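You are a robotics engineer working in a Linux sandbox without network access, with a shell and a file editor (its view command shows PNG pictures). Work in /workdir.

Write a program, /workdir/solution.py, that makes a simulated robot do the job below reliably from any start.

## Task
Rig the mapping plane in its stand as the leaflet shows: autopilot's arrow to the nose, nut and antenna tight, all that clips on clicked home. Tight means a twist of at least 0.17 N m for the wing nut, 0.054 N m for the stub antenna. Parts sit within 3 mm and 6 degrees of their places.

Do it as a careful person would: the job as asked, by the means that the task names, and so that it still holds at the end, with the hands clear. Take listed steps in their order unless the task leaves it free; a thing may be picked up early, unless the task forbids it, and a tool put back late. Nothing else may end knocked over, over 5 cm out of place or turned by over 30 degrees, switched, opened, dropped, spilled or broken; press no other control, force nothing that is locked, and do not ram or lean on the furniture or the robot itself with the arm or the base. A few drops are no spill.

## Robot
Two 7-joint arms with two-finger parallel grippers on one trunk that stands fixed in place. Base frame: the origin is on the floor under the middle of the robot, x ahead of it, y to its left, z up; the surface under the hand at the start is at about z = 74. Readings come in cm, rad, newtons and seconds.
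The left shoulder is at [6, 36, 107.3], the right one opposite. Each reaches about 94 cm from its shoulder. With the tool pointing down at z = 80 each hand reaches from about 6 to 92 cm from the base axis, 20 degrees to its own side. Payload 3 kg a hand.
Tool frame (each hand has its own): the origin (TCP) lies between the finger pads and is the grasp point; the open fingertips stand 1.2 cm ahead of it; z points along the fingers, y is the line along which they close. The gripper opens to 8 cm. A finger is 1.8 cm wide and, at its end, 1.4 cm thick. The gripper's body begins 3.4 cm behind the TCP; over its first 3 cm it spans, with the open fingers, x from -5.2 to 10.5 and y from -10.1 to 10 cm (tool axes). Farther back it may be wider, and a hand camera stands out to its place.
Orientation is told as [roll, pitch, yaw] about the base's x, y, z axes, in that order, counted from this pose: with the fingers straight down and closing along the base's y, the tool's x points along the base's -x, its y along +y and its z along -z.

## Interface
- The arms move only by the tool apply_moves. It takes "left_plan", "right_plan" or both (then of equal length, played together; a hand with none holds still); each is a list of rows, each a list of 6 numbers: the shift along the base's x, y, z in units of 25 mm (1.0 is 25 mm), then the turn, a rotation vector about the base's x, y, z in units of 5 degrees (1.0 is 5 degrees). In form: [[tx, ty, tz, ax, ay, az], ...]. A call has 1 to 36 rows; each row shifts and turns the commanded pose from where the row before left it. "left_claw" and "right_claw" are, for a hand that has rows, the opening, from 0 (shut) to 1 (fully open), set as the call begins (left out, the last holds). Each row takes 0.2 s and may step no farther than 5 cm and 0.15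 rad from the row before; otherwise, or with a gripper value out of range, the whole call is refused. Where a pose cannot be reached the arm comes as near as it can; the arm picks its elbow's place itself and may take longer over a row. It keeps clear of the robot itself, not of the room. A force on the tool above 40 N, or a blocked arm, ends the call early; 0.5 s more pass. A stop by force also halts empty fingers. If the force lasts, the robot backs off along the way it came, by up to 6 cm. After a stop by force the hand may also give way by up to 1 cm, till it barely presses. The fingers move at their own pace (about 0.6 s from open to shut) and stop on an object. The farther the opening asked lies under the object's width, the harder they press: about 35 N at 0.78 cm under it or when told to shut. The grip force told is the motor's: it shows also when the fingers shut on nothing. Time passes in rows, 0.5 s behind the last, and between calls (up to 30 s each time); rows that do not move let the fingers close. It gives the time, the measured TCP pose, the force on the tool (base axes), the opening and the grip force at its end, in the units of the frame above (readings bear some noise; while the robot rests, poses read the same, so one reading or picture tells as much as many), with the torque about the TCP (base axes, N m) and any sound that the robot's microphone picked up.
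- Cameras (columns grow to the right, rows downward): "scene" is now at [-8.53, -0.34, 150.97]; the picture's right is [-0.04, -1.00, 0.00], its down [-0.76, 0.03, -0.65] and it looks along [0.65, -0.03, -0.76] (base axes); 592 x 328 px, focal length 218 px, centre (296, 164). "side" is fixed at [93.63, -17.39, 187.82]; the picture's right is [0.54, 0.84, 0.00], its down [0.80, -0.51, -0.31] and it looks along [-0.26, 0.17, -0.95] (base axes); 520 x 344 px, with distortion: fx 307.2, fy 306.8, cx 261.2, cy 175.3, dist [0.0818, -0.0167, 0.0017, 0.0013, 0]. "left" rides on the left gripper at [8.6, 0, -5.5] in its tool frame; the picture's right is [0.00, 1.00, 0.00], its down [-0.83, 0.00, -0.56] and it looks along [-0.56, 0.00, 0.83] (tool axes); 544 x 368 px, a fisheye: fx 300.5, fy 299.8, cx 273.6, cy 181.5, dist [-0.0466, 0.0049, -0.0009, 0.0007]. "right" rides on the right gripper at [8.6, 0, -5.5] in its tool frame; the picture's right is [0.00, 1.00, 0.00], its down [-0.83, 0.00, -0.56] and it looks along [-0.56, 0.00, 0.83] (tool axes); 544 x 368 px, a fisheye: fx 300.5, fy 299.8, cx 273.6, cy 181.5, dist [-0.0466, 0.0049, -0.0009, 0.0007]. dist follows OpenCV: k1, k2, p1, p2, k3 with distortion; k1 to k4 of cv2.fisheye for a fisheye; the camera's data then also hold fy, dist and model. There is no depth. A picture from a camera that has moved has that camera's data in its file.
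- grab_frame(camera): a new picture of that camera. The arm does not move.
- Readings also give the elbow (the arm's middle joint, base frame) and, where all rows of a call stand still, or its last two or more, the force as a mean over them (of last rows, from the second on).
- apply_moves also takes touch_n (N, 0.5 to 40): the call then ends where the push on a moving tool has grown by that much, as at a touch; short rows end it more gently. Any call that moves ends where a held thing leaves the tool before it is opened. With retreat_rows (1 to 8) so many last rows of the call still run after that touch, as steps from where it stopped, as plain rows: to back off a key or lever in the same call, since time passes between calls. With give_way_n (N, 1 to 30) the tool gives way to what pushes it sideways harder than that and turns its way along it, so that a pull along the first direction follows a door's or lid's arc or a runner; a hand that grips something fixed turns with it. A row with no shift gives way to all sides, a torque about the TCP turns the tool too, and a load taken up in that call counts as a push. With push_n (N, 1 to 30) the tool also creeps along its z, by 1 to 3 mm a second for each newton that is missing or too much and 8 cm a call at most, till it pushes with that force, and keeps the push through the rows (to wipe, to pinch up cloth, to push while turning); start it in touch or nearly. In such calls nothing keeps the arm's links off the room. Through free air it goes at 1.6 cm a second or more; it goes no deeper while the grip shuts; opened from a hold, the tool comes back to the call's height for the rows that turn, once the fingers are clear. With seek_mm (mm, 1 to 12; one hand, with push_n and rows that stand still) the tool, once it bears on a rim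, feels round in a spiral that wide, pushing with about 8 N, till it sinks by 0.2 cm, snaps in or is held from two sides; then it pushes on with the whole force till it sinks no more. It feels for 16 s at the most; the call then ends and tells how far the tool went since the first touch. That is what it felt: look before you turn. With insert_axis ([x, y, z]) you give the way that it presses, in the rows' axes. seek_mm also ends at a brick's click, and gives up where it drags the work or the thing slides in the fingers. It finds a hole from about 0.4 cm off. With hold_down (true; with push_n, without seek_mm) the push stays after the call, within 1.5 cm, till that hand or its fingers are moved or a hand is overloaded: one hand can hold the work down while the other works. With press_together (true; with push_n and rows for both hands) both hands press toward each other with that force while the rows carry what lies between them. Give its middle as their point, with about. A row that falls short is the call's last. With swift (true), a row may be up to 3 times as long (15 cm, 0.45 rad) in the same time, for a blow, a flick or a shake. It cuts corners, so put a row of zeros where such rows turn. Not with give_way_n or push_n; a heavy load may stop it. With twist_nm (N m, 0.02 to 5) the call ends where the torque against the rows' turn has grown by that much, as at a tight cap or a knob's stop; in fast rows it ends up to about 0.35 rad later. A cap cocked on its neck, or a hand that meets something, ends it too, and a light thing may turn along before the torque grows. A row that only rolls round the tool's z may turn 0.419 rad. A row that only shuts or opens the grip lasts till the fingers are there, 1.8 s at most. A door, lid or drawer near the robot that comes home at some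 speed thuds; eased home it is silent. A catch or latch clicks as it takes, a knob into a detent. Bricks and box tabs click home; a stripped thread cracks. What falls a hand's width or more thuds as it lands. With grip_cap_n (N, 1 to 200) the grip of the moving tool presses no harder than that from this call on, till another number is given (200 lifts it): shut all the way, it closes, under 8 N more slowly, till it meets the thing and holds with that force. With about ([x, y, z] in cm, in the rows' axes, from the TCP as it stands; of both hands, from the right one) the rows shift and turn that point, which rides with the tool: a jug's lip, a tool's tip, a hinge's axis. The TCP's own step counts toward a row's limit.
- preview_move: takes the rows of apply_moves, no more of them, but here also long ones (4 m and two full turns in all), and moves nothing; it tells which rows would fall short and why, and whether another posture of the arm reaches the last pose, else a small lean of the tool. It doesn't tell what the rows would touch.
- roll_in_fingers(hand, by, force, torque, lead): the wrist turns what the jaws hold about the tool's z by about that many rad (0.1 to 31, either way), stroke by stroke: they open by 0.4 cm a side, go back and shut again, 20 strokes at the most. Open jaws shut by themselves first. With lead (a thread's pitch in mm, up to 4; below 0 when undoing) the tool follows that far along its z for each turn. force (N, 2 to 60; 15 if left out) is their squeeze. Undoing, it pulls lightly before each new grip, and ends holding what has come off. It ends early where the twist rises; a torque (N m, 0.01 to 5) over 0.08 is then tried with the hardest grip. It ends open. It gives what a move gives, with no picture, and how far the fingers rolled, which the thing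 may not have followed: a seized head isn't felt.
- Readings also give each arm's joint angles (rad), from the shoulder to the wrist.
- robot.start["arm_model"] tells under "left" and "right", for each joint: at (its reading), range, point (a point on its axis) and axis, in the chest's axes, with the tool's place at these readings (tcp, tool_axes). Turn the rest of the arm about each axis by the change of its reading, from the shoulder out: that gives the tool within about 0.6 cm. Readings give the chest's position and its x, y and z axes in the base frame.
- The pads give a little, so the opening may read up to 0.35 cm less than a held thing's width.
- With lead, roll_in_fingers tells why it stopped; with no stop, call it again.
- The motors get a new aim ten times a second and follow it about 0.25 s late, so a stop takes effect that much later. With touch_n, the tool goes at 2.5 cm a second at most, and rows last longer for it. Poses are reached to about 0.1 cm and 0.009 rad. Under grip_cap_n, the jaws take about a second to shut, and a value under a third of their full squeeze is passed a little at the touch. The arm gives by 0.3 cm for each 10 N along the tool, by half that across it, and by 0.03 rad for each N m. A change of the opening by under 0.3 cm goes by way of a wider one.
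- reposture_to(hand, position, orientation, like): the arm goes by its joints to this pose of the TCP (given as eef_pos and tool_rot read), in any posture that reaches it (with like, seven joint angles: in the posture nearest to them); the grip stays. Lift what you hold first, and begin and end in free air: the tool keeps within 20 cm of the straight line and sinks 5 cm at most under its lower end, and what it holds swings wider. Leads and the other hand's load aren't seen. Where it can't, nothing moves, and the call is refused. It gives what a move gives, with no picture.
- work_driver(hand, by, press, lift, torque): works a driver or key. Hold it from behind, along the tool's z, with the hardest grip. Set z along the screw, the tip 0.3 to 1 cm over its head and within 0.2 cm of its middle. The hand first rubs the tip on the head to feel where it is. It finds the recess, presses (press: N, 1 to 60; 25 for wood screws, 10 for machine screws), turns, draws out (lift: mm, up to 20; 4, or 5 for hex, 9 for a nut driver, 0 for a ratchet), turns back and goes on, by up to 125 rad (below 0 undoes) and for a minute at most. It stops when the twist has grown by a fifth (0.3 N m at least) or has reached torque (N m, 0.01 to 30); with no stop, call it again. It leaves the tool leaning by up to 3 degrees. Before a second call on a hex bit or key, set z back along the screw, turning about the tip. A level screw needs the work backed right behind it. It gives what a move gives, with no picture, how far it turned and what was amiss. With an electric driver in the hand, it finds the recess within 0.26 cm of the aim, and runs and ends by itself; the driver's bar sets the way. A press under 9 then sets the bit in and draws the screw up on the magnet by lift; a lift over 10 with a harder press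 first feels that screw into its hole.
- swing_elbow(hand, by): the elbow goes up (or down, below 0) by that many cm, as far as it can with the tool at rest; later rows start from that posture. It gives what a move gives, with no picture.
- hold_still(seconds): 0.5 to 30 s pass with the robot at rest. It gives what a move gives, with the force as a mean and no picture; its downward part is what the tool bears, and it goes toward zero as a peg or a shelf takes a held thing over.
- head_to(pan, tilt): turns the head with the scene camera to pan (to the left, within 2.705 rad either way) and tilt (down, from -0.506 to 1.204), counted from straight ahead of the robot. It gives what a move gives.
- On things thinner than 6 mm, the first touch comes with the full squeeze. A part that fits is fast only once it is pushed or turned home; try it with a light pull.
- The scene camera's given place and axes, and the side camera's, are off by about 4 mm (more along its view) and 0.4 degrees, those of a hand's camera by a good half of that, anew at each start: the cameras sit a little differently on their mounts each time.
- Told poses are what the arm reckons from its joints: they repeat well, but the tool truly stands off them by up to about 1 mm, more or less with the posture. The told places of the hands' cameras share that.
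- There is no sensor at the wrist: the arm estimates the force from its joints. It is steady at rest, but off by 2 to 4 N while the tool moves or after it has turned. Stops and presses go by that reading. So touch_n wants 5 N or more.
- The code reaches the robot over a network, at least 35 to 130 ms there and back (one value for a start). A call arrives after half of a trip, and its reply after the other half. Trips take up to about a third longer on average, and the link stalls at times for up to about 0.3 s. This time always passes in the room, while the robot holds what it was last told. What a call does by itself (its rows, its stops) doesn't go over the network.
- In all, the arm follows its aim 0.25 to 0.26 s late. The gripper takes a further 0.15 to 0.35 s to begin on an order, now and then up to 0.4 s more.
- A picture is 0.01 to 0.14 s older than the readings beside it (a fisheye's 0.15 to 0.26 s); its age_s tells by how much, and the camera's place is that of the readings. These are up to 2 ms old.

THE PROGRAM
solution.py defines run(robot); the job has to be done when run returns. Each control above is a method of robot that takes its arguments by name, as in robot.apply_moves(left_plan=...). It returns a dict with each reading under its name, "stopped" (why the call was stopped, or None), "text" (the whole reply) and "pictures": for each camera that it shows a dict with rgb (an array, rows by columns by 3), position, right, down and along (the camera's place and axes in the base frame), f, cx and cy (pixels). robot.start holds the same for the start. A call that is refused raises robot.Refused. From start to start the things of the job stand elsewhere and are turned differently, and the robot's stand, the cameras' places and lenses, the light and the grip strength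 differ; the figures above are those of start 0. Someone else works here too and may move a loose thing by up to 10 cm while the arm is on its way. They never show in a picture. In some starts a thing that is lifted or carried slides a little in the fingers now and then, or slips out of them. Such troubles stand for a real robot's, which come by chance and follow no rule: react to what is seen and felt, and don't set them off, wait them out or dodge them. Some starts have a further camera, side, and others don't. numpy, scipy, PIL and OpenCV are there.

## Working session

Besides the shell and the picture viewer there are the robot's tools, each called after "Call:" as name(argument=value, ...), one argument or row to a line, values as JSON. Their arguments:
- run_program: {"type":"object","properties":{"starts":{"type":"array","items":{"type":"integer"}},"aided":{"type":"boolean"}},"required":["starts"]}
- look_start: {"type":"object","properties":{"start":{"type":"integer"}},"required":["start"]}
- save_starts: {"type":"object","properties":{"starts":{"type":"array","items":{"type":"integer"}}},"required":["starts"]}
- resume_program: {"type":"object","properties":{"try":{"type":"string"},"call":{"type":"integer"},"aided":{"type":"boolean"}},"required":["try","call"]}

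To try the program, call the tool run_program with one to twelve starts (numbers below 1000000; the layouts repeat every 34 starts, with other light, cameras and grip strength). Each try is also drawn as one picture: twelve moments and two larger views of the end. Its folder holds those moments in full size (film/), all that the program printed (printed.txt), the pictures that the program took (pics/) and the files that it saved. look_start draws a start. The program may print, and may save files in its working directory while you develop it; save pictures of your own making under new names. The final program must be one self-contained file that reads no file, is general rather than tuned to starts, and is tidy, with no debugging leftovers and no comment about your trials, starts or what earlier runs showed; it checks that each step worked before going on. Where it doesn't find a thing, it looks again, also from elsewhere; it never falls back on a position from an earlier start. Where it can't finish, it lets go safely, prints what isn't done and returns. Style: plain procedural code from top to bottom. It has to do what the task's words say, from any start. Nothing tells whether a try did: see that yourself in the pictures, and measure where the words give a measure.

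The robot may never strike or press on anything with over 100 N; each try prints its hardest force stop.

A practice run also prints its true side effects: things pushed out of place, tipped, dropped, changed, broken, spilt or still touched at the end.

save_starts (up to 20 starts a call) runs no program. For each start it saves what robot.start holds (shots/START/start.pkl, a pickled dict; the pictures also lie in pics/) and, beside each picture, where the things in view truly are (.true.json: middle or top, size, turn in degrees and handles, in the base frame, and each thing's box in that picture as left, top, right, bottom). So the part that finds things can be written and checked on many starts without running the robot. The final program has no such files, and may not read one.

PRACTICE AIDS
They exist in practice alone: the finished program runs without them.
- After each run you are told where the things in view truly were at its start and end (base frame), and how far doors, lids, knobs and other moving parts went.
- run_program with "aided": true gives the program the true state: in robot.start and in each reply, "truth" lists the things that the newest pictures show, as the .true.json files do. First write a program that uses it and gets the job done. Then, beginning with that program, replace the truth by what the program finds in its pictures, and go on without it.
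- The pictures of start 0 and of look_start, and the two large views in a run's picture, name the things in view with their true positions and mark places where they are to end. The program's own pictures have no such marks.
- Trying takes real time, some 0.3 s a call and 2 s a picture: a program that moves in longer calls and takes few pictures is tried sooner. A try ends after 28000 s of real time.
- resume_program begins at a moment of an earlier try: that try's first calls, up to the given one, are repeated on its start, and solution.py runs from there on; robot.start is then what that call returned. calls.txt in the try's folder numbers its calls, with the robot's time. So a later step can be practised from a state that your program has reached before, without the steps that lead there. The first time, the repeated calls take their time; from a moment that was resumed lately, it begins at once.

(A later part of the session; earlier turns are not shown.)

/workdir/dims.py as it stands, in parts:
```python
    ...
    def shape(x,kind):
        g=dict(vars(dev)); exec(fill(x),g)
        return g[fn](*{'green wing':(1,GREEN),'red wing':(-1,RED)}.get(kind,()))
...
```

View /workdir/runs/025_start15/film.png

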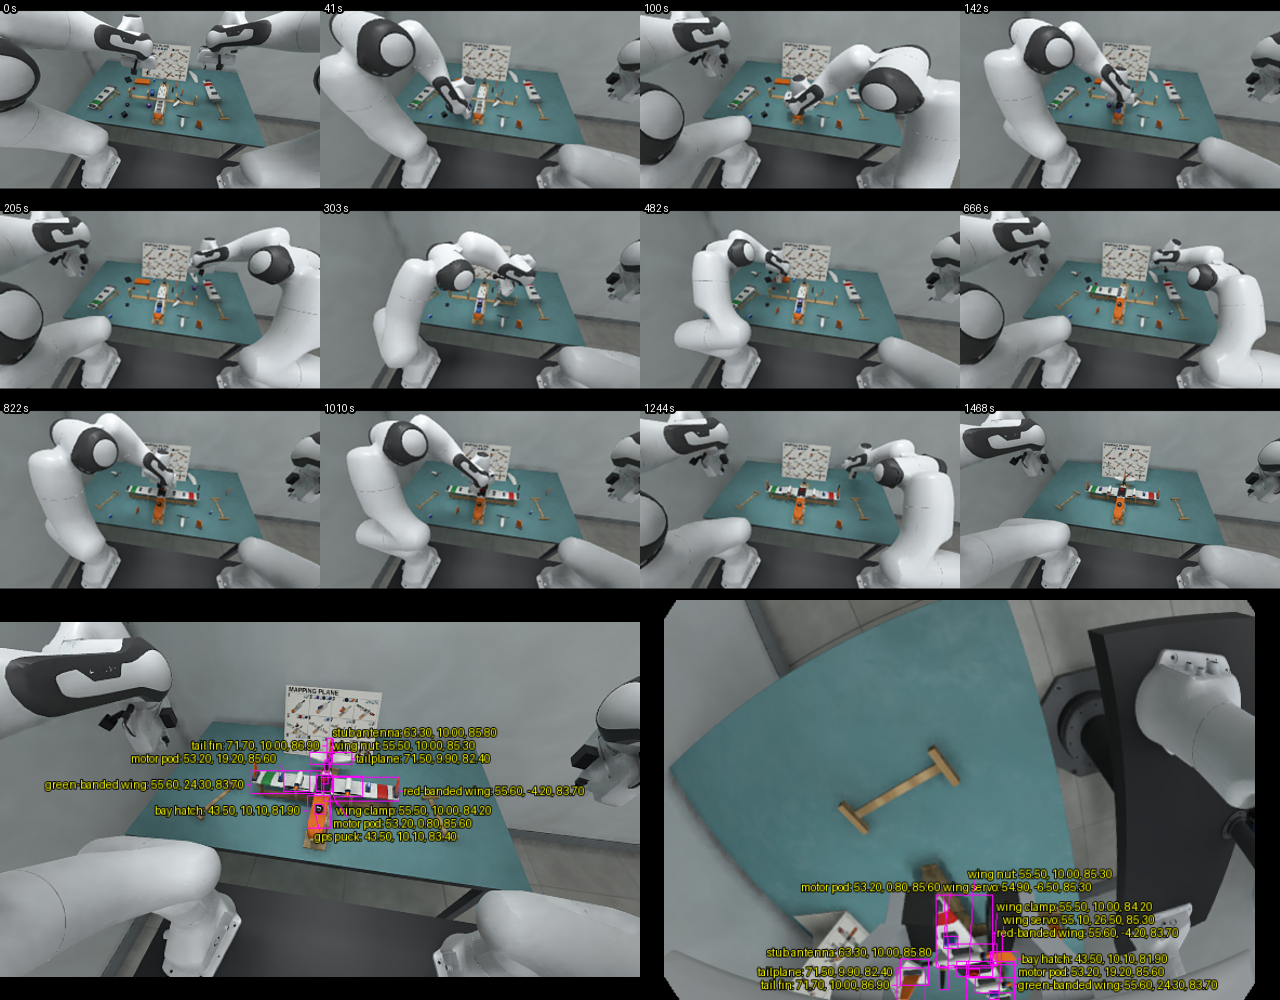

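```bash
cd /workdir && cat > mont.py <<'E'
import glob,sys,re,json,numpy as np,cv2
run=sys.argv[1]
tiles=[]
for d in sorted(glob.glob(f'runs/{run}_start*'),key=lambda s:int(s.split('start')[1])):
    f=sorted(glob.glob(d+'/film/*.png'))[-1]
    im=cv2.imread(f); h,w=im.shape[:2]
    hsv=cv2.cvtColor(im,cv2.COLOR_BGR2HSV)
    m=(hsv[...,0]<16)&(hsv[...,0]>5)&(hsv[...,1]>170)&(hsv[...,2]>90)
    ys,xs=np.nonzero(m); cx,cy=int(np.median(xs)),int(np.median(ys))
    s=w/592
    x0,y0=int(cx-100*s),int(cy-75*s)
    c=im[max(y0,0):y0+int(125*s),max(x0,0):x0+int(200*s)]
    c=cv2.resize(c,(520,325),interpolation=cv2.INTER_CUBIC)
    cv2.putText(c,d.split('_')[-1],(4,18),0,0.6,(0,255,255),2)
    tiles.append(c)
while len(tiles)%3: tiles.append(tiles[0]*0)
cv2.imwrite(f'v/mont_{run}.png',np.vstack([np.hstack(tiles[i:i+3]) for i in range(0,len(tiles),3)]))
print(im.shape)
E
python mont.py 025; sed -n 1,420p solution.py
```

```text
(400, 640, 3)
"""Rig the mapping plane in its stand, in the order of the leaflet.

Every thing on the table has a model made of convex solids. The hand cameras
find the things by colour and fit the models to the edges in the pictures. A
planner picks a hand and a grip that clear everything else, each part is
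measured in the fingers and against its seat before it goes in, and each seat
is checked afterwards. Lengths are in cm, angles in rad, poses are 4 x 4
matrices.
"""
import contextlib
import functools
import itertools
import re
from types import SimpleNamespace as Record

import cv2
import numpy as np
from scipy.spatial import ConvexHull, KDTree
from scipy.spatial.transform import Rotation

cv2.setNumThreads(1)


# ---------------------------------------------------------------- poses

DEG = np.pi / 180
UP = np.array([0.0, 0.0, 1.0])
SAME = np.eye(4)


def shift(x=0.0, y=0.0, z=0.0):
    pose = np.eye(4)
    pose[:3, 3] = x, y, z
    return pose


def turn(x=0.0, y=0.0, z=0.0):
    pose = np.eye(4)
    pose[:3, :3] = cv2.Rodrigues(np.array([x, y, z], float))[0]
    return pose


def inverse(pose):
    back = np.eye(4)
    back[:3, :3] = pose[:3, :3].T
    back[:3, 3] = -pose[:3, 3] @ pose[:3, :3]
    return back


def carry(pose, points):
    return np.asarray(points) @ pose[:3, :3].T + pose[:3, 3]


def raised(pose, height):
    return shift(z=height) @ pose


def lean(pose):
    return np.arccos(np.clip(pose[2, 2], -1, 1))


def is_upright(pose):
    return lean(pose) < 35 * DEG


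def turn_between(first, second):
    return Rotation.from_matrix(second[:3, :3] @ first[:3, :3].T).as_rotvec()


def turn_onto(way, goal):
    """The least turn that takes one direction to another."""
    axis = np.cross(way, goal)
    angle = np.arctan2(length(axis), np.dot(way, goal))
    if length(axis) < 1e-9:
        axis = np.cross(way, np.eye(3)[np.abs(way).argmin()])
    return axis / length(axis) * angle


def nudged(pose, step, pivot):
    """The pose shifted by step[:3] and turned by step[3:] about the pivot."""
    return shift(*(pivot + step[:3])) @ turn(*step[3:]) @ shift(*-pivot) @ pose


def length(vectors):
    return np.linalg.norm(vectors, axis=-1)


def wrapped(angle):
    return (angle + np.pi) % (2 * np.pi) - np.pi


# ---------------------------------------------------------------- solids

TEAL, WHITE, GREY, BLACK, WOOD, ORANGE, RED, GREEN, BLUE, PURPLE = range(10)


def box(xs, ys, zs):
    return np.array(list(itertools.product(xs, ys, zs)), float)


def span(half, middle=0.0):
    return middle - half, middle + half


def ring(x, y, z, radius, corners=16):
    angle = np.arange(corners) * 2 * np.pi / corners
    return np.stack([x + radius * np.cos(angle), y + radius * np.sin(angle), np.full(corners, z)], 1)


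def post(x, y, profile, corners=16):
    """An upright round solid from (radius, z) pairs."""
    return np.vstack([ring(x, y, z, radius, corners) for radius, z in profile])


def rod(z, profile):
    """A round solid along x from (radius, x) pairs."""
    return post(0.0, z, profile)[:, [2, 0, 1]]


def mirrored(points):
    """The points and their mirror images across the x-z plane."""
    points = np.array(points, float)
    return np.vstack([points, points * [1, -1, 1]])


def oblong(xs, ys, z):
    return np.array([(xs[0], ys[0], z), (xs[1], ys[0], z), (xs[1], ys[1], z), (xs[0], ys[1], z)], float)


def rounded(half_x, half_y, radius, zs):
    """A block with rounded upright edges."""
    return np.vstack([ring(x, y, z, radius)[[k % 16 for k in range(4 * side, 4 * side + 5)]] for z in zs
                      for side, (x, y, _) in enumerate(-oblong(span(half_x - radius), span(half_y - radius), 0))])


def cover(corners, spacing):
    """Points spread over a triangle, no farther apart than the spacing."""
    a, b, c = np.roll(corners, -np.argmin(length(np.roll(corners, -1, 0) - corners)), 0)
    levels = np.linspace(0, 1, int(max(length(a - c), length(b - c)) / spacing) + 2)
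    counts = (levels * length(a - b) / spacing).astype(int) + 2
    across = (np.arange(counts.sum()) - np.repeat(np.cumsum(counts) - counts, counts)) / np.repeat(counts - 1, counts)
    return c + np.repeat(levels, counts)[:, None] * (a - c + across[:, None] * (b - a))


def thinned(points, spacing):
    """Indices of one point from each cube of the given size."""
    cells = np.round(points / spacing).astype(np.int64) + 4096
    return np.unique(cells @ [1, 8192, 8192 ** 2], return_index=True)[1]


def spread_out(points, count):
    """Indices of so many points, each as far as can be from those before it."""
    chosen, distance = [], length(points - points.mean(0)) + 1e3
    for _ in range(count):
        chosen.append(distance.argmax() if distance.max() > 0 else len(chosen) % len(points))
        distance = np.minimum(distance, length(points - points[chosen[-1]]))
    return np.array(chosen, int)


def make_model(solids, marks=(), spacing=0.2):
    """Faces, edge points and surface points of a thing.

    solids are (colour, corner points) of convex pieces; marks are (colour
    around it, anticlockwise outline) of holes in faces that look up.
    """
    corners = np.vstack([points for _, points in list(solids) + list(marks)])
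    planes, edges, skin, first = [], [], [], 0
    for colour, points in solids:
        hull = ConvexHull(points)
        normals = hull.equations[:, :3]
        planes.append(np.unique(hull.equations.round(4), axis=0))
        for face, triangle in enumerate(hull.simplices):
            dots = cover(points[triangle], 0.19)
            skin.append(np.hstack([dots, np.tile([*normals[face], colour], (len(dots), 1))]).astype(np.float32))
            for corner, other in enumerate(hull.neighbors[face]):
                if other > face and normals[face] @ normals[other] < 0.9999:
                    edges.append([*(first + np.delete(triangle, corner)), colour, *normals[face], *normals[other]])
        first += len(points)
    for colour, points in marks:
        for k, point in enumerate(points):
            inward = np.cross(UP, point - points[k - 1])
            edges.append([first + (k - 1) % len(points), first + k, colour, *UP, *inward / length(inward)])
        first += len(points)
    edges, skin = np.array(edges), np.vstack(skin)
    skin = skin[thinned(skin[:, :3], 0.15)]
    ends = edges[:, :2].astype(int)
    sides = corners[ends[:, 1]] - corners[ends[:, 0]]
    counts = np.ceil(length(sides) / spacing).astype(int)
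    edge = np.repeat(np.arange(len(edges)), counts)
    part = (np.arange(len(edge)) - (np.cumsum(counts) - counts)[edge] + 0.5) / counts[edge]
    middle = (corners.min(0) + corners.max(0)) / 2
    return Record(
        corners=corners, middle=middle, radius=length(corners - middle).max(),
        planes=np.vstack(planes).astype(np.float32), first_planes=np.cumsum([0] + [len(p) for p in planes[:-1]]),
        edge_points=corners[ends[edge, 0]] + part[:, None] * sides[edge], edge_ways=sides[edge],
        edge_faces=edges[edge, 3:].reshape(-1, 2, 3), edge_colours=edges[edge, 2].astype(int),
        edge_lengths=(length(sides) / counts)[edge],
        skin=skin[:, :3], skin_normals=skin[:, 3:6], skin_colours=skin[:, 6].astype(int),
        skin_picks=np.random.default_rng(0).permutation(len(skin))[:700])


def hidden_by(model, pose, points, eye, margin):
    """Which points the model, grown by the margin, hides from the eye."""
    back = inverse(pose)
    points, eye = carry(back, points), carry(back, eye)
    rays = eye - points
    along = np.clip(((model.middle - points) * rays).sum(1) / (rays * rays).sum(1), 0, 1)
    near = length(points + along[:, None] * rays - model.middle) < model.radius + max(margin, 0)
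    hidden = np.zeros(len(points), bool)
    if near.any():
        offsets = model.planes[:, 3:] - np.float32(margin)
        at_point = model.planes[:, :3] @ points[near].astype(np.float32).T + offsets
        drop = at_point - (model.planes[:, :3] @ eye.astype(np.float32)[:, None] + offsets)
        drop[np.abs(drop) < 1e-6] = 1e-6
        crossing = at_point / drop
        enter = np.maximum.reduceat(np.where(drop > 0, crossing, 0), model.first_planes)
        leave = np.minimum.reduceat(np.where(drop < 0, crossing, 1), model.first_planes)
        hidden[near] = (np.maximum(enter, 0) < np.minimum(leave, 1)).any(0)
    return hidden


# ---------------------------------------------------------------- the kit
# Each part is drawn as it sits on the plane: x to the tail, z up, its foot at z = 0.

def fuselage_shape():
    bay, deck, half = 6.12, 8.42, 2.99
    front, step, back, belly = -18.98, -4.98, 5.05, 3.05
    tail = 7.85
    solids = [(WHITE, box((front, step), span(half), (belly, bay))),
              (WHITE, mirrored([(step, half, belly), (step, half, deck), (back, half, belly), (back, half, deck),
                                (10.09, 0.42, deck), (10.31, 1.02, 6.68)])),
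              (ORANGE, mirrored([(front, 2.59, 8.53), (front, 3.03, 8.1), (front, 2.87, belly),
                                 (-20.74, 1.92, 7.60), (-20.52, 2.34, 3.6), (-21.56, 1.32, 6.52),
                                 (-21.82, 1.42, 4.3), (-22.30, 0.5, 5.4)])),
              (BLACK, rod(6.94, [(0.58, 10.3), (0.56, 13.6)])),
              (GREY, box((13.53, 18.47), span(1.17), (6.24, tail)))]
    socket, base, stud, pin, pin_top = 7.80, 0.81, 0.24, 0.29, 10.49
    solids += [(GREY, post(socket, 0, [(base, deck), (base, 8.65)])),
               (WOOD, post(socket, 0, [(0.31, 8.6), (0.21, 9.53)])),
               (GREY, post(0, 0, [(stud, deck), (stud, 11.54)]))]
    pins = [(x, y, deck, pin_top, pin) for x in span(2.50) for y in span(1.80)]
    pins += [(x, 0, tail, 9.84, 0.23) for x in span(1.25, 16.05)]
    pins += [(x, y, bay, 6.70, 0.18) for x in span(5.00, -11.99) for y in span(2.15)]
    solids += [(GREY, post(x, y, [(radius, foot), (radius, top - 0.15), (radius - 0.08, top)]))
               for x, y, foot, top, radius in pins]
    bays = [(-15.61, 2.63, 1.71), (-10.90, 1.62, 1.92), (-7.35, 1.47, 1.58)]
    return solids, [(WHITE, oblong(span(long, x), span(wide), bay)) for x, long, wide in bays], 0.3


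def stand_shape():
    board, bar = 0.50, span(1.58, -0.19)
    solids = [box((-22.84, 19.40), span(3.98), (0, board)), box(bar, span(27.46), (0, board)),
              box((-22.75, -22.07), span(1.17), (board, 5.71)), box((15.03, 19.30), span(1.18), (board, 6.11))]
    solids += [box(bar, span(0.58, side * y), (board, 8.48)) for y in (10.99, 25.97) for side in (1, -1)]
    solids += [box(span(0.88, x), (side * 3.05, side * 3.78), (board, 4.08)) for x in (-15.48, 2.00)
               for side in (1, -1)]
    return [(WOOD, solid) for solid in solids], [], 0.7


def leaflet_shape():
    return [(WHITE, mirrored([(0, 21.0, 0), (14.85, 21.0, 25.7), (14.85, 21.0, 0)]))], [], 1.0


def rest_shape():
    solids = [box(span(0.68, x), span(3.39), (0, 1.50)) for x in span(9.0)]
    return [(WOOD, solid) for solid in solids + [box(span(9.0), span(0.79), (0, 0.41))]], [], 0.5


def wing_shape(side, band):
    root, tip, top = 3.20, 28.00, 2.12
    inner = np.array([(-4.42, 0.29), (-4.0, 0.91), (-3.2, 1.11), (-1.8, 1.30), (0, 1.13), (2.0, 0.80),
                      (4.42, 0.12), (-4.07, 0)])
    outer = np.array([(-3.20, 0.19), (-3.2, 0.35), (-2.5, 0.82), (-1.4, 0.97), (0, 0.90), (1.6, 0.63),
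                      (3.59, 0.12), (-3.04, 0)])
    stations = [root, 19.99, 23.97, tip]
    ribs = [np.insert(inner + (outer - inner) * (y - root) / (tip - root), 1, side * y, axis=1) for y in stations]
    solids = [(colour, np.vstack(ribs[k:k + 2])) for k, colour in enumerate((WHITE, band, WHITE))]
    block = 1.14
    solids.append((GREY, box(span(4.20), (side * 0.49, side * root), (0, block))))
    marks = [(GREY, ring(x, side * 1.8, block, 0.31)) for x in span(2.50)]
    wall, gap = 0.34, 0.12
    for x, y, long, wide in ((-0.60, 9.21, 1.8, 0.8), (-0.61, 16.49, 1.15, 0.6), (-0.61, 26.57, 1.99, 0.6)):
        solids.append((GREY, box(span(long + wall, x), span(wide + wall, side * y), (0.4, top))))
        marks.append((GREY, oblong(span(long + gap, x), span(wide + gap, side * y), top)))
    return solids, marks, 0.35


def battery_shape():
    return [(BLUE, box(span(2.56), span(1.57), (0, 3.31)))], [], 0.2


def camera_shape():
    return [(BLACK, box(span(1.47), span(1.76), (0, 3.31)))], [], 0.2


def autopilot_shape():
    top, point, base, half = 3.23, -1.15, 0.30, 0.93
    arrow = [(x, y, z) for x, y in ((point, 0), (base, half), (base, -half)) for z in (top - 0.05, top + 0.04)]
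    return [(PURPLE, box(span(1.36), span(1.47), (0, top))), (WHITE, np.array(arrow))], [], 0.15


def hatch_shape():
    top, peg = 2.30, 0.22
    return [(ORANGE, box(span(6.88), span(2.77), (0, top))),
            (GREY, post(-0.02, 0, [(peg, top), (peg, 3.3)]))], [], 0.3


def gps_shape():
    radius = 1.56
    return [(BLACK, post(0, 0, [(radius, 0), (radius, 1.24), (1.2, 1.30), (0.5, 1.40)], 32))], [], 0.2


def clamp_shape():
    top = 0.80
    holes = [(0, 0)] + [(x, y) for x in span(2.50) for y in span(1.80)]
    return ([(BLACK, rounded(3.81, 2.70, 0.82, (0, top)))],
            [(BLACK, ring(x, y, top, 0.41, 12)) for x, y in holes], 0.25)


def nut_shape():
    radius, top = 1.23, 1.49
    return ([(RED, post(0, 0, [(0.80, 0), (radius, 0.38), (radius, top)], 24))],
            [(RED, ring(0, 0, top, 0.27, 12))], 0.2)


def servo_shape():
    top = 2.34
    return [(BLUE, box(span(1.12), span(0.59), (0, top))),
            (WHITE, box(span(0.97, -0.01), span(0.20), (2.55, 2.7)))], [], 0.12


def pod_shape():
    axis, body = 2.17, 1.2
    solids = [(WHITE, rod(axis, [(1.04, -4.02), (body, -3.45), (body, 1.19), (0.39, 3.19)])),
              (GREY, box(span(1.76), span(0.77), (0, 1.2))),
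              (BLACK, rod(axis, [(0.93, -4.05), (0.93, -4.83)])),
              (BLUE, rod(axis, [(0.93, -4.8), (0.93, -5.21)])),
              (ORANGE, rod(axis, [(0.76, -5.15), (0.62, -5.85), (0.08, -6.67)]))]
    blade = np.array([(0, 0.6, 0.3), (0, 0.6, -0.3), (0.18, 2.3, 0.56), (-0.18, 2.3, -0.56),
                      (0.07, 4.0, 0.42), (-0.07, 4.0, -0.42), (0, 5.05, 0.08), (0, 5.05, -0.08)])
    solids += [(BLACK, blade * [1, side, side] + [-5.49, 0, axis]) for side in (1, -1)]
    return solids, [], 0.2


def blade_shape(foot, edge, half):
    """A grey foot with an orange blade on it."""
    return [(GREY, foot), (ORANGE, mirrored([(x, half, z) for x, z in edge]))], [], 0.18


def winglet_shape():
    foot, top = 0.91, 5.33
    return blade_shape(box(span(1.95), span(0.58), (0, foot)),
                       [(-1.76, foot), (1.94, foot), (2.72, top), (0.76, top)], 0.22)


def fin_shape():
    foot, top = 1.39, 8.10
    return blade_shape(rounded(2.38, 0.89, 0.40, (0, foot)),
                       [(-2.05, foot), (2.24, foot), (2.78, top), (0.62, top)], 0.30)


def tailplane_shape():
    top = 0.8
    edge = [(-2.55, 1.39), (-0.24, 8.8), (2.46, 8.8)]
    return ([(WHITE, mirrored([(x, y, z) for x, y in edge for z in (0, top)]))],
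            [(WHITE, ring(x, 0, top, 0.34, 12)) for x in span(1.25)], 0.3)


def antenna_shape():
    collar, shoulder = 0.84, 1.13
    return [(WOOD, post(0, 0, [(collar, 0), (collar, shoulder)])),
            (BLACK, post(0, 0, [(0.59, shoulder), (0.59, 3.5), (0.39, 5.85), (0.34, 6.0)]))], [], 0.18


# The gripper, in the tool's frame; a finger's inner face lies at y = 0.

def finger_shape():
    pad, heel = 0.94, -0.51
    outline = [(side * x, z) for x, z in ((0.85, heel), (0.82, 0.98), (0.61, 1.2)) for side in (1, -1)]
    return [(BLACK, np.array([(x, y, z) for x, z in outline for y in (0, pad)])),
            (WHITE, np.array([(x, y, z) for x, z in outline for y in (pad, 1.43)])),
            (WHITE, np.vstack([box(span(0.86), (0.79, 1.54), [heel]), box(span(1.03), (1.73, 2.5), [-2.2])])),
            (WHITE, box(span(1.05), (1.14, 2.48), (-3.6, -2.27)))], [], 0.12


SHAPES = {"fuselage": fuselage_shape(), "stand": stand_shape(), "leaflet": leaflet_shape(), "rest": rest_shape(),
          "green wing": wing_shape(1, GREEN), "red wing": wing_shape(-1, RED), "battery": battery_shape(),
          "camera": camera_shape(), "autopilot": autopilot_shape(), "hatch": hatch_shape(), "gps": gps_shape(),
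          "clamp": clamp_shape(), "nut": nut_shape(), "servo": servo_shape(), "pod": pod_shape(),
          "winglet": winglet_shape(), "fin": fin_shape(), "tailplane": tailplane_shape(),
          "antenna": antenna_shape(), "finger": finger_shape()}
MODELS = {kind: make_model(*shape) for kind, shape in SHAPES.items()}


# ---------------------------------------------------------------- pictures

def project(view, points):
    """Pixels of points in a fisheye view; view.pose has the axes right, down and along."""
    local = (points - view.pose[:3, 3].astype(points.dtype)) @ view.pose[:3, :3].astype(points.dtype)
    x, y = local[..., 0], local[..., 1]
    radius = np.sqrt(x * x + y * y) + 1e-9
    angle = np.arctan2(radius, local[..., 2])
    square = np.minimum(angle * angle, 1.7)
    fx, fy, cx, cy, k1, k2, k3, k4 = view.lens
    scale = angle * (1 + square * (k1 + square * (k2 + square * (k3 + square * k4)))) / radius
    return np.stack([fx * scale * x + cx, fy * scale * y + cy], -1)


def in_picture(view, pixels, border):
    rows, columns = view.image.shape[:2]
    u, v = pixels[..., 0] - columns / 2, pixels[..., 1] - rows / 2
    return ((np.abs(u) < columns / 2 - border) & (np.abs(v) < rows / 2 - border)
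            & (u * u + v * v < (1.01 * view.lens[0] - border) ** 2))


def sample(image, pixels):
    flat = pixels.reshape(len(pixels), -1, 2).astype(np.float32)
    values = cv2.remap(image, flat, None, cv2.INTER_LINEAR, borderMode=cv2.BORDER_REPLICATE)
    return values.reshape(pixels.shape[:-1] + image.shape[2:])
```

View /workdir/v/mont_025.png

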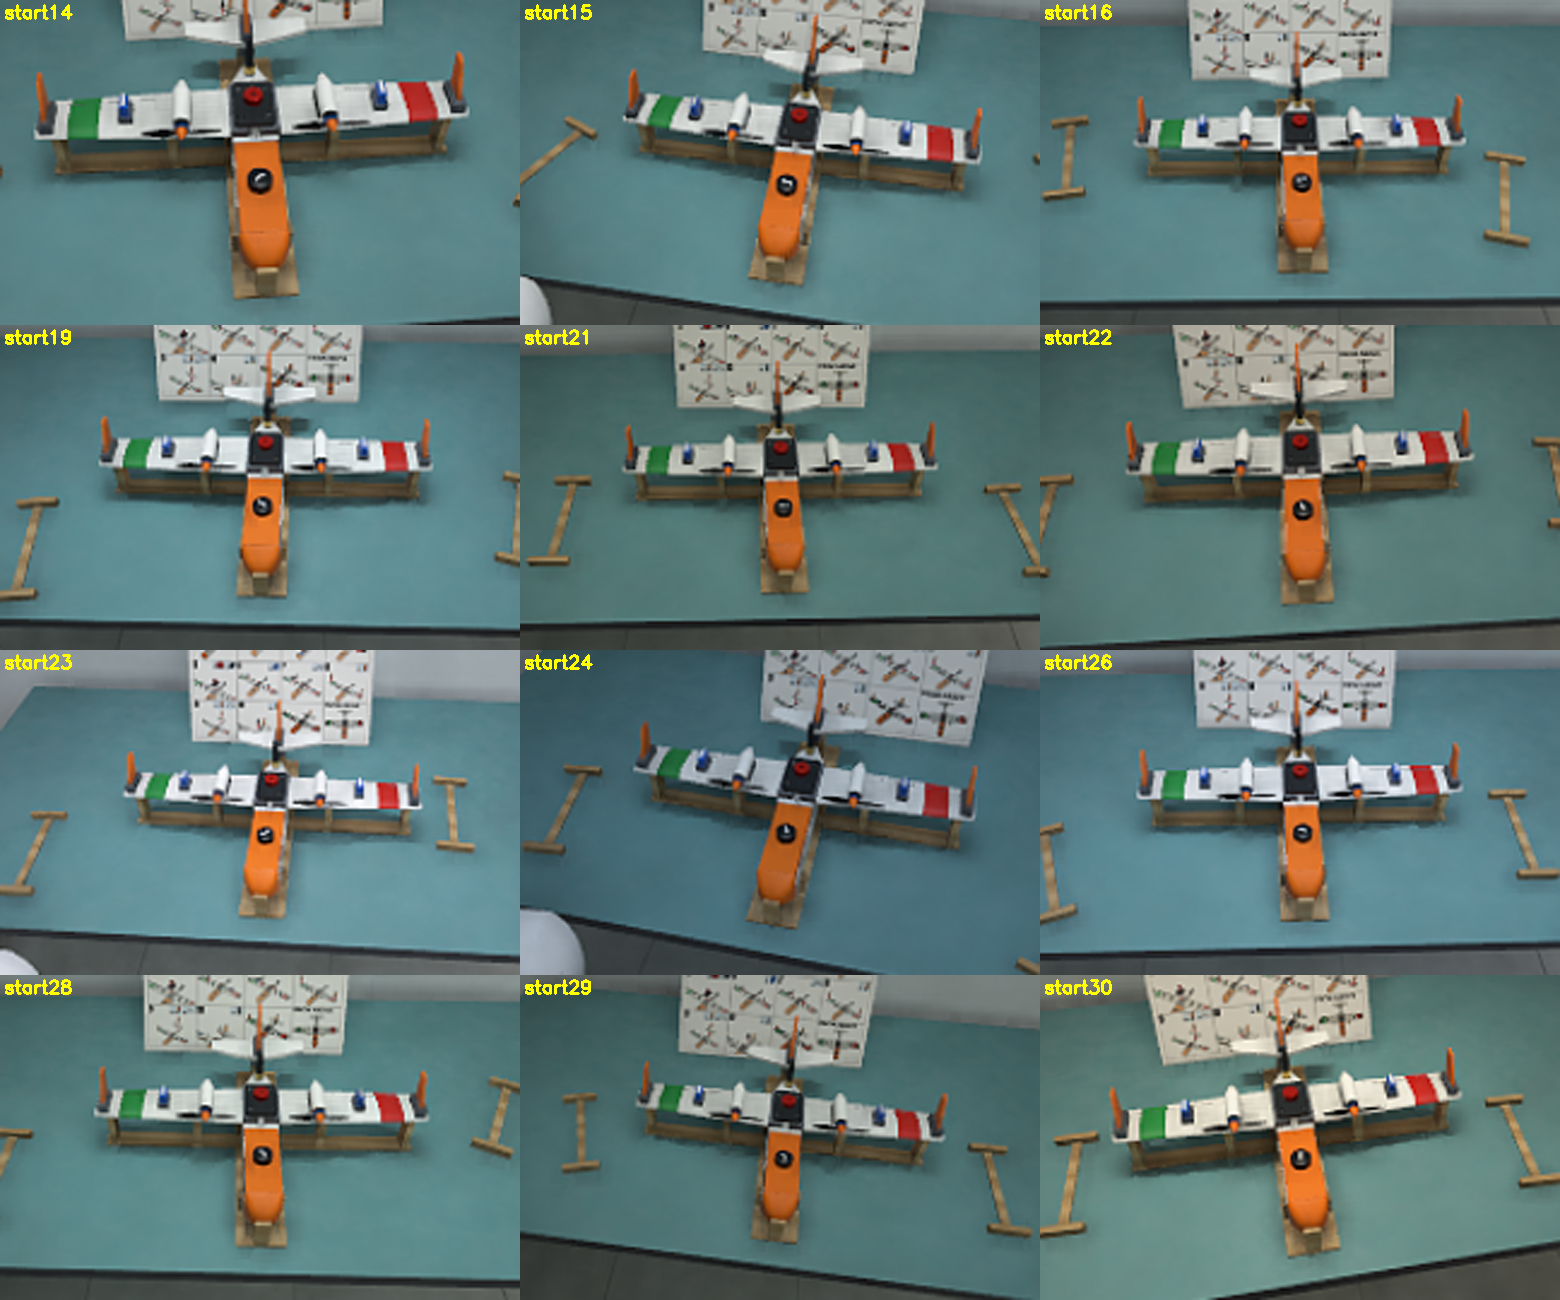

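```bash
cd /workdir && grep -n "^# ------" solution.py; n=$(grep -n "^# ------" solution.py | tail -3 | head -1 | cut -d: -f1); wc -l src/*; cat src/90_run.py | grep -v "# DEV"; sed -n 1,70p src/70_job.py
```

```text
24:# ---------------------------------------------------------------- poses
92:# ---------------------------------------------------------------- solids
222:# ---------------------------------------------------------------- the kit
395:# ---------------------------------------------------------------- pictures
440:# ---------------------------------------------------------------- colours
482:# ---------------------------------------------------------------- fitting models to edges
617:# ---------------------------------------------------------------- finding things by their paints
859:# ---------------------------------------------------------------- the arms
1020:# ---------------------------------------------------------------- room for the hand
1125:# ---------------------------------------------------------------- grips and seats
1299:# ---------------------------------------------------------------- planning ahead
1546:# ---------------------------------------------------------------- getting about
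1607:# ---------------------------------------------------------------- looking
1791:# ---------------------------------------------------------------- handling
1942:# ---------------------------------------------------------------- seating
2121:# ---------------------------------------------------------------- the job
    21 src/00_head.py
   199 src/10_geom.py
   172 src/20_models.py
   197 src/30_edges.py
   276 src/40_search.py
   162 src/50_arms.py
   526 src/60_plan.py
    62 src/70_job.py
   192 src/75_look.py
   340 src/80_handle.py
    92 src/90_run.py
  2239 total


# ---------------------------------------------------------------- the job

def move_aside(part):
    """Take one step toward having the part upright and easy to get at; tells whether there was one."""
    part.moves += 1
    part, plan = clearing_plan(part) or (part, None)
    if hasattr(plan, "way"):
        slide(part, plan)
    elif plan:
        pick_up(part, plan)
        set_down(plan.goal)
        part.staged = True
    return plan is not None


def part_for(number):
    """The part for this step; of two alike, the one farther left goes to the left wing."""
    alike = [thing for thing in job.things if thing.kind == STEPS[number].kind and not thing.seated]
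    alike.sort(key=lambda thing: np.inf if thing.pose is None else -thing.pose[1, 3])
    for later, thing in enumerate(alike):
        thing.step = number + later
    return alike[0]


def advance(number):
    """Do the next thing that this step needs; tells whether its part is now seated."""
    for thing in job.things:
        if thing.pose is None and thing.last_seen is not None:
            search(thing)
    part = part_for(number)
    if part.pose is None:
        uncover(part)
        return False
    for other in loose_parts():
        in_danger = other is not part and not other.staged and other.moves < 6 and would_be_shut_in(other, number)
        if in_danger and move_aside(other):
            return False
    plans = seat_plans(part, part.pose, poses_of(part))
    if (not plans or plans[0].cost > 4.5 and not part.staged) and move_aside(part):
        return False
    if not plans:
        lose(part)
        raise Trouble(f"there is no way to get at the {part.kind}")
    put_in(STEPS[number], part, plans[0])
    return True


def rig(number):
    """Carry out one step of the leaflet, trying again where something goes wrong."""
    troubles, job.bad_spots = [], []
    for _ in range(30):
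        try:
            if advance(number):
                return
        except Trouble as trouble:
            troubles.append(str(trouble))
            job.bad_spots.append(tool_pose(job.hand))
            let_go()
            if len(troubles) > 9:
                break
    raise Hopeless(troubles[-1] if troubles else f"the {STEPS[number].kind} cannot be brought to its seat")


def begin(robot):
    job.robot, job.now = robot, dict(robot.start)
    chest = shift(*job.now["chest position"])
    chest[:3, :3] = np.transpose(job.now["chest axes"])
    for hand in HANDS:
        arm = {name: np.array(values, float) for name, values in job.now["arm_model"][hand].items()}
        tool = shift(*arm["tcp"])
        tool[:3, :3] = Rotation.from_matrix(arm["tool_axes"].T).as_matrix()
        job.arms[hand] = Record(chest=chest, tool=tool, at=arm["at"], ranges=arm["range"], points=arm["point"],
                                axes=arm["axis"] / length(arm["axis"])[:, None])
        job.aim[hand], job.opening[hand] = tool_pose(hand), WIDEST
    survey()


def run(robot):
    done = 0
    try:
        begin(robot)
        for number in range(len(STEPS)):
            rig(number)
            done += 1
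        print("The plane is rigged.")
    except (Trouble, Hopeless) as reason:
        print(f"Stopped: {reason}. Not done:", ", ".join(step.kind for step in STEPS[done:]))
    with contextlib.suppress(Trouble):
        park(job.hand)


# ---------------------------------------------------------------- getting about

def yaw_and_tilt(tool):
    yaw = np.arctan2(-tool[0, 1] - tool[1, 0], tool[1, 1] - tool[0, 0])
    return yaw, turn_between(turn(z=yaw) @ DOWN, tool)


def route(hand, goal):
    """Tool poses from above where the hand is to above the goal, clear of all things."""
    start, maps = job.aim[hand], height_maps(poses_of())
    (yaw, tilt), (end_yaw, end_tilt) = yaw_and_tilt(start), yaw_and_tilt(goal)
    change = solve_arm(hand, [goal])[0][0] - joints_now(hand)
    swing = SIDE[hand] * (change[6] - change[0])
    swing += wrapped(end_yaw - yaw - swing)
    points = np.vstack([BODY_POINTS[::3], finger_points(0)[::5], finger_points(WIDEST)[::5]])
    if job.load:
        model = MODELS[job.load.part.kind]
        points = np.vstack([points, carry(job.load.held, model.skin[model.skin_picks])])
    for farthest, height in itertools.product((100, 72, 62, 50), (14, 18, 23, 29, 41)):
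        corners = np.array([start[:3, 3], start[:3, 3], goal[:3, 3], goal[:3, 3]])
        corners[:, 2] = np.maximum(corners[:, 2], job.table + height)
        corners[1:3, 0] = np.minimum(corners[1:3, 0], farthest)
        marks = np.cumsum(np.r_[0, length(np.diff(corners, axis=0))] / 4.4
                          + [0, 1e-6, 1e-6, 1e-6])
        marks[2:] += max(np.hypot(swing, length(end_tilt - tilt)) / 0.14 - (marks[2] - marks[1]), 0)
        path = []
        for mark in np.linspace(0, marks[-1], 2 * int(marks[-1]) + 3):
            part = np.interp(mark, marks, [0, 0, 1, 1])
            path.append(shift(*(np.interp(mark, marks, axis) for axis in corners.T))
                        @ turn(*tilt + part * (end_tilt - tilt)) @ turn(z=yaw + part * swing) @ DOWN)
        joints, strain = solve_arm(hand, path)
        if (margins_kept(placed(path, points) - UP, maps[3:]).all() and arm_is_clear(hand, path, joints, maps).all()
                and np.isfinite(strain[2:-2]).all()):
            break
    return path[::2]


def travel(hand, goal, opening=None):
    """Rise, cross over and come down to the goal."""
    path = route(hand, goal)
    glide(hand, [path[0], *path, path[-1], goal], opening=opening)
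    joints = solve_arm(hand, [goal])[0][0]
    if np.abs(joints - joints_now(hand)).max() > 0.45 or length(tool_pose(hand)[:3, 3] - goal[:3, 3]) > 0.5:
        note("joints off", joints_now(hand) - joints)  # DEV
        reposture(hand, goal, joints)


def parking(hand):
    return shift(37, SIDE[hand] * 50, job.table + 38) @ turn(z=-SIDE[hand] * 70 * DEG) @ DOWN


def park(hand):
    if length(job.aim[hand][:3, 3] - parking(hand)[:3, 3]) > 1:
        travel(hand, parking(hand))


def work_with(hand):
    """Only one hand at a time is over the work."""
    park(HANDS[hand == "left"])
    job.hand = hand
```

```bash
cd /workdir && cat src/80_handle.py | cut -c1-130
```

```text
# ---------------------------------------------------------------- handling

def approach(part, tool, opening, over):
    """Come down over a part in two stages, fitting it anew at each; tool is in the part's frame."""
    travel(job.hand, raised(part.pose @ tool, 12), opening)
    views = [take_view(job.hand)]
    there = refit(part, views, (12, 6, 3))
    if there:
        glide(job.hand, [raised(part.pose @ tool, over + 4), raised(part.pose @ tool, over)], pace=2.1, rest=1)
        views.append(take_view(job.hand))
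        there = refit(part, views, (8, 4, 3))
    gone = [part] * (not there) + [other for view in views for other in strayed(view) if not other.doubted]
    for other in gone:
        other.doubted = True
        lose(other)
    if gone:
        raise Trouble(f"the {gone[0].kind} is not where it was")


def roomy_opening(tool, width, others, spares):
    """The first opening, so much wider than the part, at which the fingers have the most room."""
    def leeway(spare):
        fingers = carry(tool, finger_points(width + spare))
        return max(margins_kept(fingers, height_maps(others)[:3]) * (fingers[:, 2].min() > job.table + 0.05),
                   0.5 * (spare == spares[-1]))

    return width + max(spares, key=leeway)


def take_hold(part, plan):
    hand, hold = plan.hand, plan.hold
    note("pick", part.kind, hand, "cost", plan.cost, hold.point, "w", hold.width, "ASKEW" * (ASKEW in hold.uses), "tilt", slant(pa
    work_with(hand)
    top = carry(part.pose, MODELS[part.kind].corners)[:, 2].max()
    over = np.clip(top - carry(part.pose @ plan.tool, PAD_CORNERS)[:, 2].min() + 0.8, 2.5, 4.8)
    approach(part, plan.tool, roomy_opening(part.pose @ plan.tool, hold.width, poses_of(part), (1.4, 0.9, 0.5)), over)
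    tool = part.pose @ plan.tool
    move(hand, [tool], pace=0.45, touch_n=10)
    if length(tool_pose(hand)[:3, 3] - tool[:3, 3]) > 0.35:
        lose(part)
        raise Trouble(f"the fingers did not get around the {part.kind}")
    move(hand, [], rest=2, opening=0)
    tool, width = tool_pose(hand), job.now[hand + "_gripper_width"]
    held = inverse(tool) @ part.pose
    held = shift(y=-carry(held, hold.point)[1]) @ held
    lose(part)
    if not max((hold.width - 0.7) * (ASKEW not in hold.uses), 0.15) < width < hold.width + 0.35:
        raise Trouble(f"the fingers did not close on the {part.kind}")
    job.load = Record(part=part, hold=hold, held=held, width=width, origin=tool @ held)
    job.heard = ""


def pick_up(part, plan):
    take_hold(part, plan)
    if part.kind.endswith("wing"):
        for hidden in job.things:
            if hidden.pose is None and hidden.kind in GRIPS:
                hidden.last_seen = part.last_seen
    glide(job.hand, [raised(job.aim[job.hand], 0.6), raised(job.aim[job.hand], 3)], pace=1.3)
    job.load.width = job.now[job.hand + "_gripper_width"]
    check_load()


def check_load():
    if job.now[job.hand + "_gripper_width"] < 0.15:
        raise Trouble(f"the {job.load.part.kind} slipped out")


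def release(spares=(0.8,)):
    """Open the fingers and draw them up off the part."""
    hand = job.hand
    opening = roomy_opening(job.aim[hand], job.load.width, poses_of(), spares)
    job.load.part.pose, job.load = tool_pose(hand) @ job.load.held, None
    move(hand, [], rest=2, opening=opening, grip_cap_n=200)
    glide(hand, [raised(job.aim[hand], 1), raised(job.aim[hand], 7)], pace=2.1, rest=1)


def set_down(goal):
    """Stand the held part on the table. If the hand cannot level it, it rocks onto its foot in a light grip."""
    hand, part = job.hand, job.load.part
    unsure = ASKEW in job.load.hold.uses or not is_upright(job.load.origin)
    tool = goal @ inverse(job.load.held)
    travel(hand, raised(tool, 10))
    unsure |= not refit_load([take_view(hand)])
    pose, corners = tool @ job.load.held, MODELS[part.kind].corners
    for share in (1, 0.5, 0):
        goal = nudged(pose, np.r_[0, 0, 0, share * turn_between(pose, at_rest(part.kind, pose))], tool[:3, 3])
        goal = raised(goal, job.table - carry(goal, corners)[:, 2].min())
        if stance_costs(hand, [raised(goal, 0.15) @ inverse(job.load.held)], job.load.width,
                        height_maps(poses_of()))[0][0] < np.inf:
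            break
    tool, flat = goal @ inverse(job.load.held), raised(at_rest(part.kind, goal), job.table)
    note("set down", "share", share, "leaning", length(turn_between(goal, flat)) / DEG, "unsure", unsure)  # DEV
    glide(hand, [raised(tool, 4)], pace=2.1)
    if not move(hand, [raised(tool, 0.6)], pace=0.4, touch_n=8):
        move(hand, [raised(tool, -0.8)], pace=0.15, touch_n=6)
    check_load()
    if length(turn_between(goal, flat)) > 4 * DEG:
        move(hand, [], rest=2, opening=0, grip_cap_n=3)
        move(hand, rocking_path(part.kind, job.aim[hand] @ job.load.held, job.aim[hand]), rest=1)
    release((1.6, 0.8))
    part.pose = flat
    if not refit(part, [take_view(hand)], (12, 6, 3)):
        lose(part)
    elif unsure:
        examine(part, 0.6)


def put_back():
    """Set the held part down on bare table, or else where it came from."""
    load = job.load
    option = Record(hand=job.hand, hold=load.hold, tools=(load.origin @ inverse(load.held))[None], costs=np.zeros(1),
                    joints=joints_now(job.hand)[None])
    places = free_places(load.part, raised(at_rest(load.part.kind, load.origin), 0.2), 4)
    plan = best_onward(load.part, carry_plans(load.origin, [option], places, poses_of()))
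    set_down(plan.goal if plan else load.origin)


def let_go():
    """Get the working hand empty and up in the air, without letting anything fall."""
    hand = job.hand
    for _ in range(3):
        if job.load and job.now[hand + "_gripper_width"] >= 0.15:
            with contextlib.suppress(Trouble):
                put_back()
    if job.load:
        job.load.part.last_seen, job.load = tool_pose(hand)[:3, 3], None
    move(hand, [], rest=2, opening=max(job.now[hand + "_gripper_width"] + 0.6, job.opening[hand]), grip_cap_n=200)
    move(hand, [raised(job.aim[hand], max(job.table + 16 - job.aim[hand][2, 3], 2))], pace=2.0)


def slide(part, plan):
    note("slide", part.kind, plan.hand, plan.way, plan.opening, "tilt", slant(part.pose @ plan.tool) / DEG)  # DEV
    hand = plan.hand
    work_with(hand)
    approach(part, plan.tool, plan.opening, 3.0)
    tool = part.pose @ plan.tool
    glide(hand, [raised(tool, 0.6)], pace=1.0)
    move(hand, [raised(tool, -1.2)], pace=0.12, touch_n=6)
    top, pose = job.aim[hand][2, 3], part.pose
    for share in np.linspace(0, 1, int(length(plan.way) / 2) + 2)[1:]:
        goal = raised(shift(*share * plan.way) @ tool, (job.aim[hand] - tool)[2, 3])
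        stopped = move(hand, [goal], pace=0.35, push_n=7, insert_axis=[0, 0, -1])
        part.pose = shift(*(job.aim[hand] - tool)[:2, 3]) @ pose
        if stopped or job.aim[hand][2, 3] < top - 0.9:
            lose(part)
            raise Trouble(stopped or f"the finger slipped off the {part.kind}")
    glide(hand, [raised(job.aim[hand], 12)], pace=2.5)
    move(hand, [], rest=2, opening=WIDEST)
    score, part.pose = settle([take_view(hand)], part.kind, part.pose, poses_of(part))
    note("slid", score)  # DEV
    if score < 0.5:
        lose(part)


# ---------------------------------------------------------------- seating

def lookout(step, tool):
    """A pose high over the seat from which the camera sees much of the base, past the held part."""
    base, hand = thing_called(step.base), job.hand
    points = carry(base.pose, MODELS[base.kind].edge_points[::3])
    points = points[length(points - seat_pose(step)[:3, 3]) < 9]
    offsets = np.vstack([box((0, -5), (0, 5, -5, 10, -10), [0]) @ tool[:3, :3].T, (-3, 0, 0)])
    tools = [shift(x, y, step.depth + 7) @ tool for x, y, _ in offsets]
    maps, model = height_maps(poses_of()), MODELS[step.kind]
    costs = stance_costs(hand, tools, job.load.width, maps)[0] + 0.06 * length(offsets)
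    costs += 9 * (margins_kept(placed(tools, carry(job.load.held, model.skin[model.skin_picks])), maps[3:]) == 0)
    for k, pose in enumerate(tools):
        view = changed(job.last_view, tool=pose, pose=pose @ job.mount[hand], fingers=finger_poses(job.load.width),
                       load=[(step.kind, pose @ job.load.held)])
        costs[k] -= np.log(in_sight(view, points, near_to(poses_of(), step.kind, seat_pose(step))).sum() + 5)
    return tools[costs.argmin()]


def lower_in(step, goal):
    """Lower the held part toward the goal till it bears."""
    hand = job.hand
    tool, foot = goal @ inverse(job.load.held), job.load.held[:3, 3]
    above = raised(tool, step.depth + 0.55)
    glide(hand, [raised(above, 0.7), above], pace=0.6, rest=1)
    miss = np.r_[carry(above, foot) - carry(tool_pose(hand), foot), turn_between(tool_pose(hand), above)]
    note("miss", miss[:3], miss[3:] / DEG)  # DEV
    tool = nudged(tool, 0.7 * miss, carry(tool, foot))
    move(hand, [raised(tool, step.depth + 0.25)], pace=0.2)
    note("above", carry(tool_pose(hand), foot) - goal[:3, 3])  # DEV
    move(hand, [raised(tool, (seat_pose(step) - goal)[2, 3] - 0.6)], pace=0.14, touch_n=6)
    check_load()
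    note("touch", carry(tool_pose(hand), foot) - seat_pose(step)[:3, 3])  # DEV


def has_entered(step, slack):
    """Whether the held part has clicked, or sunk onto its thread or to its seat, less this slack."""
    height = (tool_pose(job.hand) @ job.load.held - seat_pose(step))[2, 3]
    return "snap" in job.heard or height < (0.7 if step.kind in TWIST else 0.25 + slack)


def bring_in(step, goal):
    """Bring the held part over its seat, measure both, and lower it in."""
    hand, base = job.hand, thing_called(step.base)
    place = inverse(base.pose) @ goal
    travel(hand, lookout(step, goal @ inverse(job.load.held)))
    views = []

    def measure(reaches):
        views.append(take_view(hand))
        seen = refit_load(views)
        refit(base, views, reaches)
        held = job.load.held
        tool = base.pose @ place @ inverse(held)
        room = stance_costs(hand, [shift(-0.3, 0, 0.3) @ tool, tool], job.load.width,
                            height_maps(poses_of())[[0, 0, 1, 2]])[0].min() < np.inf
        if not seen or not room or step.kind in TWIST and max(length(held[:2, 3]), 4 * length(held[:2, 2])) > 0.25:
            raise Trouble(f"the {step.kind} has slid in the fingers")
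        return tool

    tool = measure((10, 5, 3))
    for offset in (0, 0, 0.15, -0.15):
        over = max(job.aim[hand][2, 3] - tool[2, 3] - 2, step.depth + 2.2)
        glide(hand, [raised(tool, over), raised(tool, step.depth + 2.2)], pace=2.1, rest=1)
        tool = measure((6, 4, 3))
        job.heard = ""
        lower_in(step, shift(offset) @ base.pose @ place)
        if not has_entered(step, 2.5 * lean(goal)):
            move(hand, [], rest=4, push_n=10, seek_mm=3, insert_axis=[0, 0, -1])
            check_load()
            note("seek", (tool_pose(hand) @ job.load.held - seat_pose(step))[:3, 3])  # DEV
        if has_entered(step, np.clip(9 * (lean(goal) - 0.03), 2.5 * lean(goal), 1.0)):
            return
        glide(hand, [raised(job.aim[hand], step.depth + 1)], pace=0.6)
        views.clear()
    raise Trouble(f"the {step.kind} does not go in")


def press_home(step):
    """Press the held part into its seat. A clip must be heard to click, or else hold against a light pull."""
    hand, start = job.hand, job.aim[job.hand]
    for depth in (0.65, 0.95):
        move(hand, [raised(start, -depth)], pace=0.15, rest=1)
        move(hand, [start])
        if step.kind not in CLIPS or "snap" in job.heard:
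            return
    if not move(hand, [raised(start, 0.9)], pace=0.1, touch_n=9):
        raise Trouble(f"the {step.kind} did not click home")
    move(hand, [raised(start, -0.65), start], pace=0.15)


def screw_down(step):
    """Run the held part down its thread, then turn on in a firm grip till the pads slip on it.

    It is tight when, after that, the twist asked for is there before it turns.
    """
    hand, start = job.hand, job.aim[job.hand]
    start = raised(start, seat_pose(step)[2, 3] + job.load.hold.floor + 1.45 - start[2, 3])
    snug = False
    for _ in range(9):
        reply = call("roll_in_fingers", hand=hand, by=31, force=22, torque=1.25 * TWIST[step.kind], lead=0.8)
        job.aim[hand] = tool_pose(hand)
        firm = "twist" in (reply["stopped"] or "")
        if firm and snug and abs(float(re.search(r"rolled: (\S+)", reply["text"])[1])) < 0.5:
            return
        snug = firm
        wrist = SIDE[hand] * (joints_now(hand)[6] - job.arms[hand].ranges[6].mean())
        square = start @ turn(z=turn_between(start, job.aim[hand]) @ start[:3, 2] + snug * np.clip(wrist - 0.6, -2, 0))
        glide(hand, [square], pace=0.2, rest=1)
        if snug:
            move(hand, [], rest=7, opening=0, grip_cap_n=30)
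            check_load()
            move(hand, [square @ turn(z=angle * DEG) for angle in range(5, 71, 5)])
            move(hand, [], rest=2, opening=job.load.width + 1.0, grip_cap_n=200)
    raise Trouble(f"the {step.kind} does not get tight")


def is_in_place(step, pose, slack=0.45):
    """Whether the part lies at its seat, as nearly as the pictures can tell."""
    model, home = MODELS[step.kind], seat_pose(step)
    angle = min(length(turn_between(home @ alike, pose)) for alike in step.turns) if len(step.turns) < 3 else lean(pose)
    return length(carry(pose, model.middle) - carry(home, model.middle)) < slack and angle < 8 * DEG


def sits_right(step, part):
    """Look at a part that was put in; when in doubt, look again from other sides."""
    base, hand = thing_called(step.base), job.hand
    alike = min(step.turns, key=lambda alike: length(turn_between(seat_pose(step) @ alike, part.pose)))
    views = [take_view(hand)]
    for spread in ([0.1, 0.1, 0.3, 0.05, 0.05, 0.05], [0.3, 0.3, 0.6, 0.12, 0.12, 0.1]):
        refit(base, views, (6, 4, 3))
        part.pose = seat_pose(step) @ alike
        others = near_to(poses_of(part), part.kind, part.pose)
        fits = [fit_pose(views, part.kind, raised(part.pose, up), spread, others, (10, 6, 3)) for up in (0, 0.8)]
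        scores = [agreement(views, part.kind, fit, others) - handicap for fit, handicap in zip(fits, (0, 0.08))]
        seen = fits[np.argmax(scores)]
        note("sits", (inverse(part.pose) @ seen)[:3, 3], turn_between(part.pose, seen) / DEG, scores, job.heard)  # DEV
        if max(scores) > 0.35 and is_in_place(step, seen):
            return True
        if len(views) == 1:
            views += look_around(middle_of(part), 13.0, 17, 3)
    part.pose = seen
    if max(scores) < 0.35:
        lose(part)
    return False


def press_flat(step, part):
    """If a plate has stuck on its pins, press it down with a fingertip on either side of them."""
    if part.pose is None or length((part.pose - seat_pose(step))[:2, 3]) > 0.5:
        return False
    options = pick_options(part.kind, seat_pose(step), poses_of(part), PRESSING, 1)
    if not options:
        return False
    hand, tool = options[0].hand, options[0].tools[0]
    note("press flat", hand, slant(tool) / DEG)  # DEV
    work_with(hand)
    travel(hand, raised(tool, 7), 1.5)
    glide(hand, [raised(tool, step.depth + 0.5)], pace=1.5)
    move(hand, [raised(tool, -0.4)], pace=0.14, touch_n=14)
    glide(hand, [raised(tool, 7)], pace=2.1, rest=1)
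    return True


def put_in(step, part, plan):
    """Take the part to its seat, make it fast and make sure of it."""
    if is_in_place(step, part.pose):
        take_hold(part, plan)
    else:
        pick_up(part, plan)
        bring_in(step, plan.goal)
    if step.kind in TWIST:
        try:
            screw_down(step)
        finally:
            release()
    else:
        if lean(plan.goal) < 5 * DEG:
            press_home(step)
        release()
    if not (sits_right(step, part) or press_flat(step, part) and sits_right(step, part)):
        raise Trouble(f"the {part.kind} does not sit right")
    part.seated = True
```

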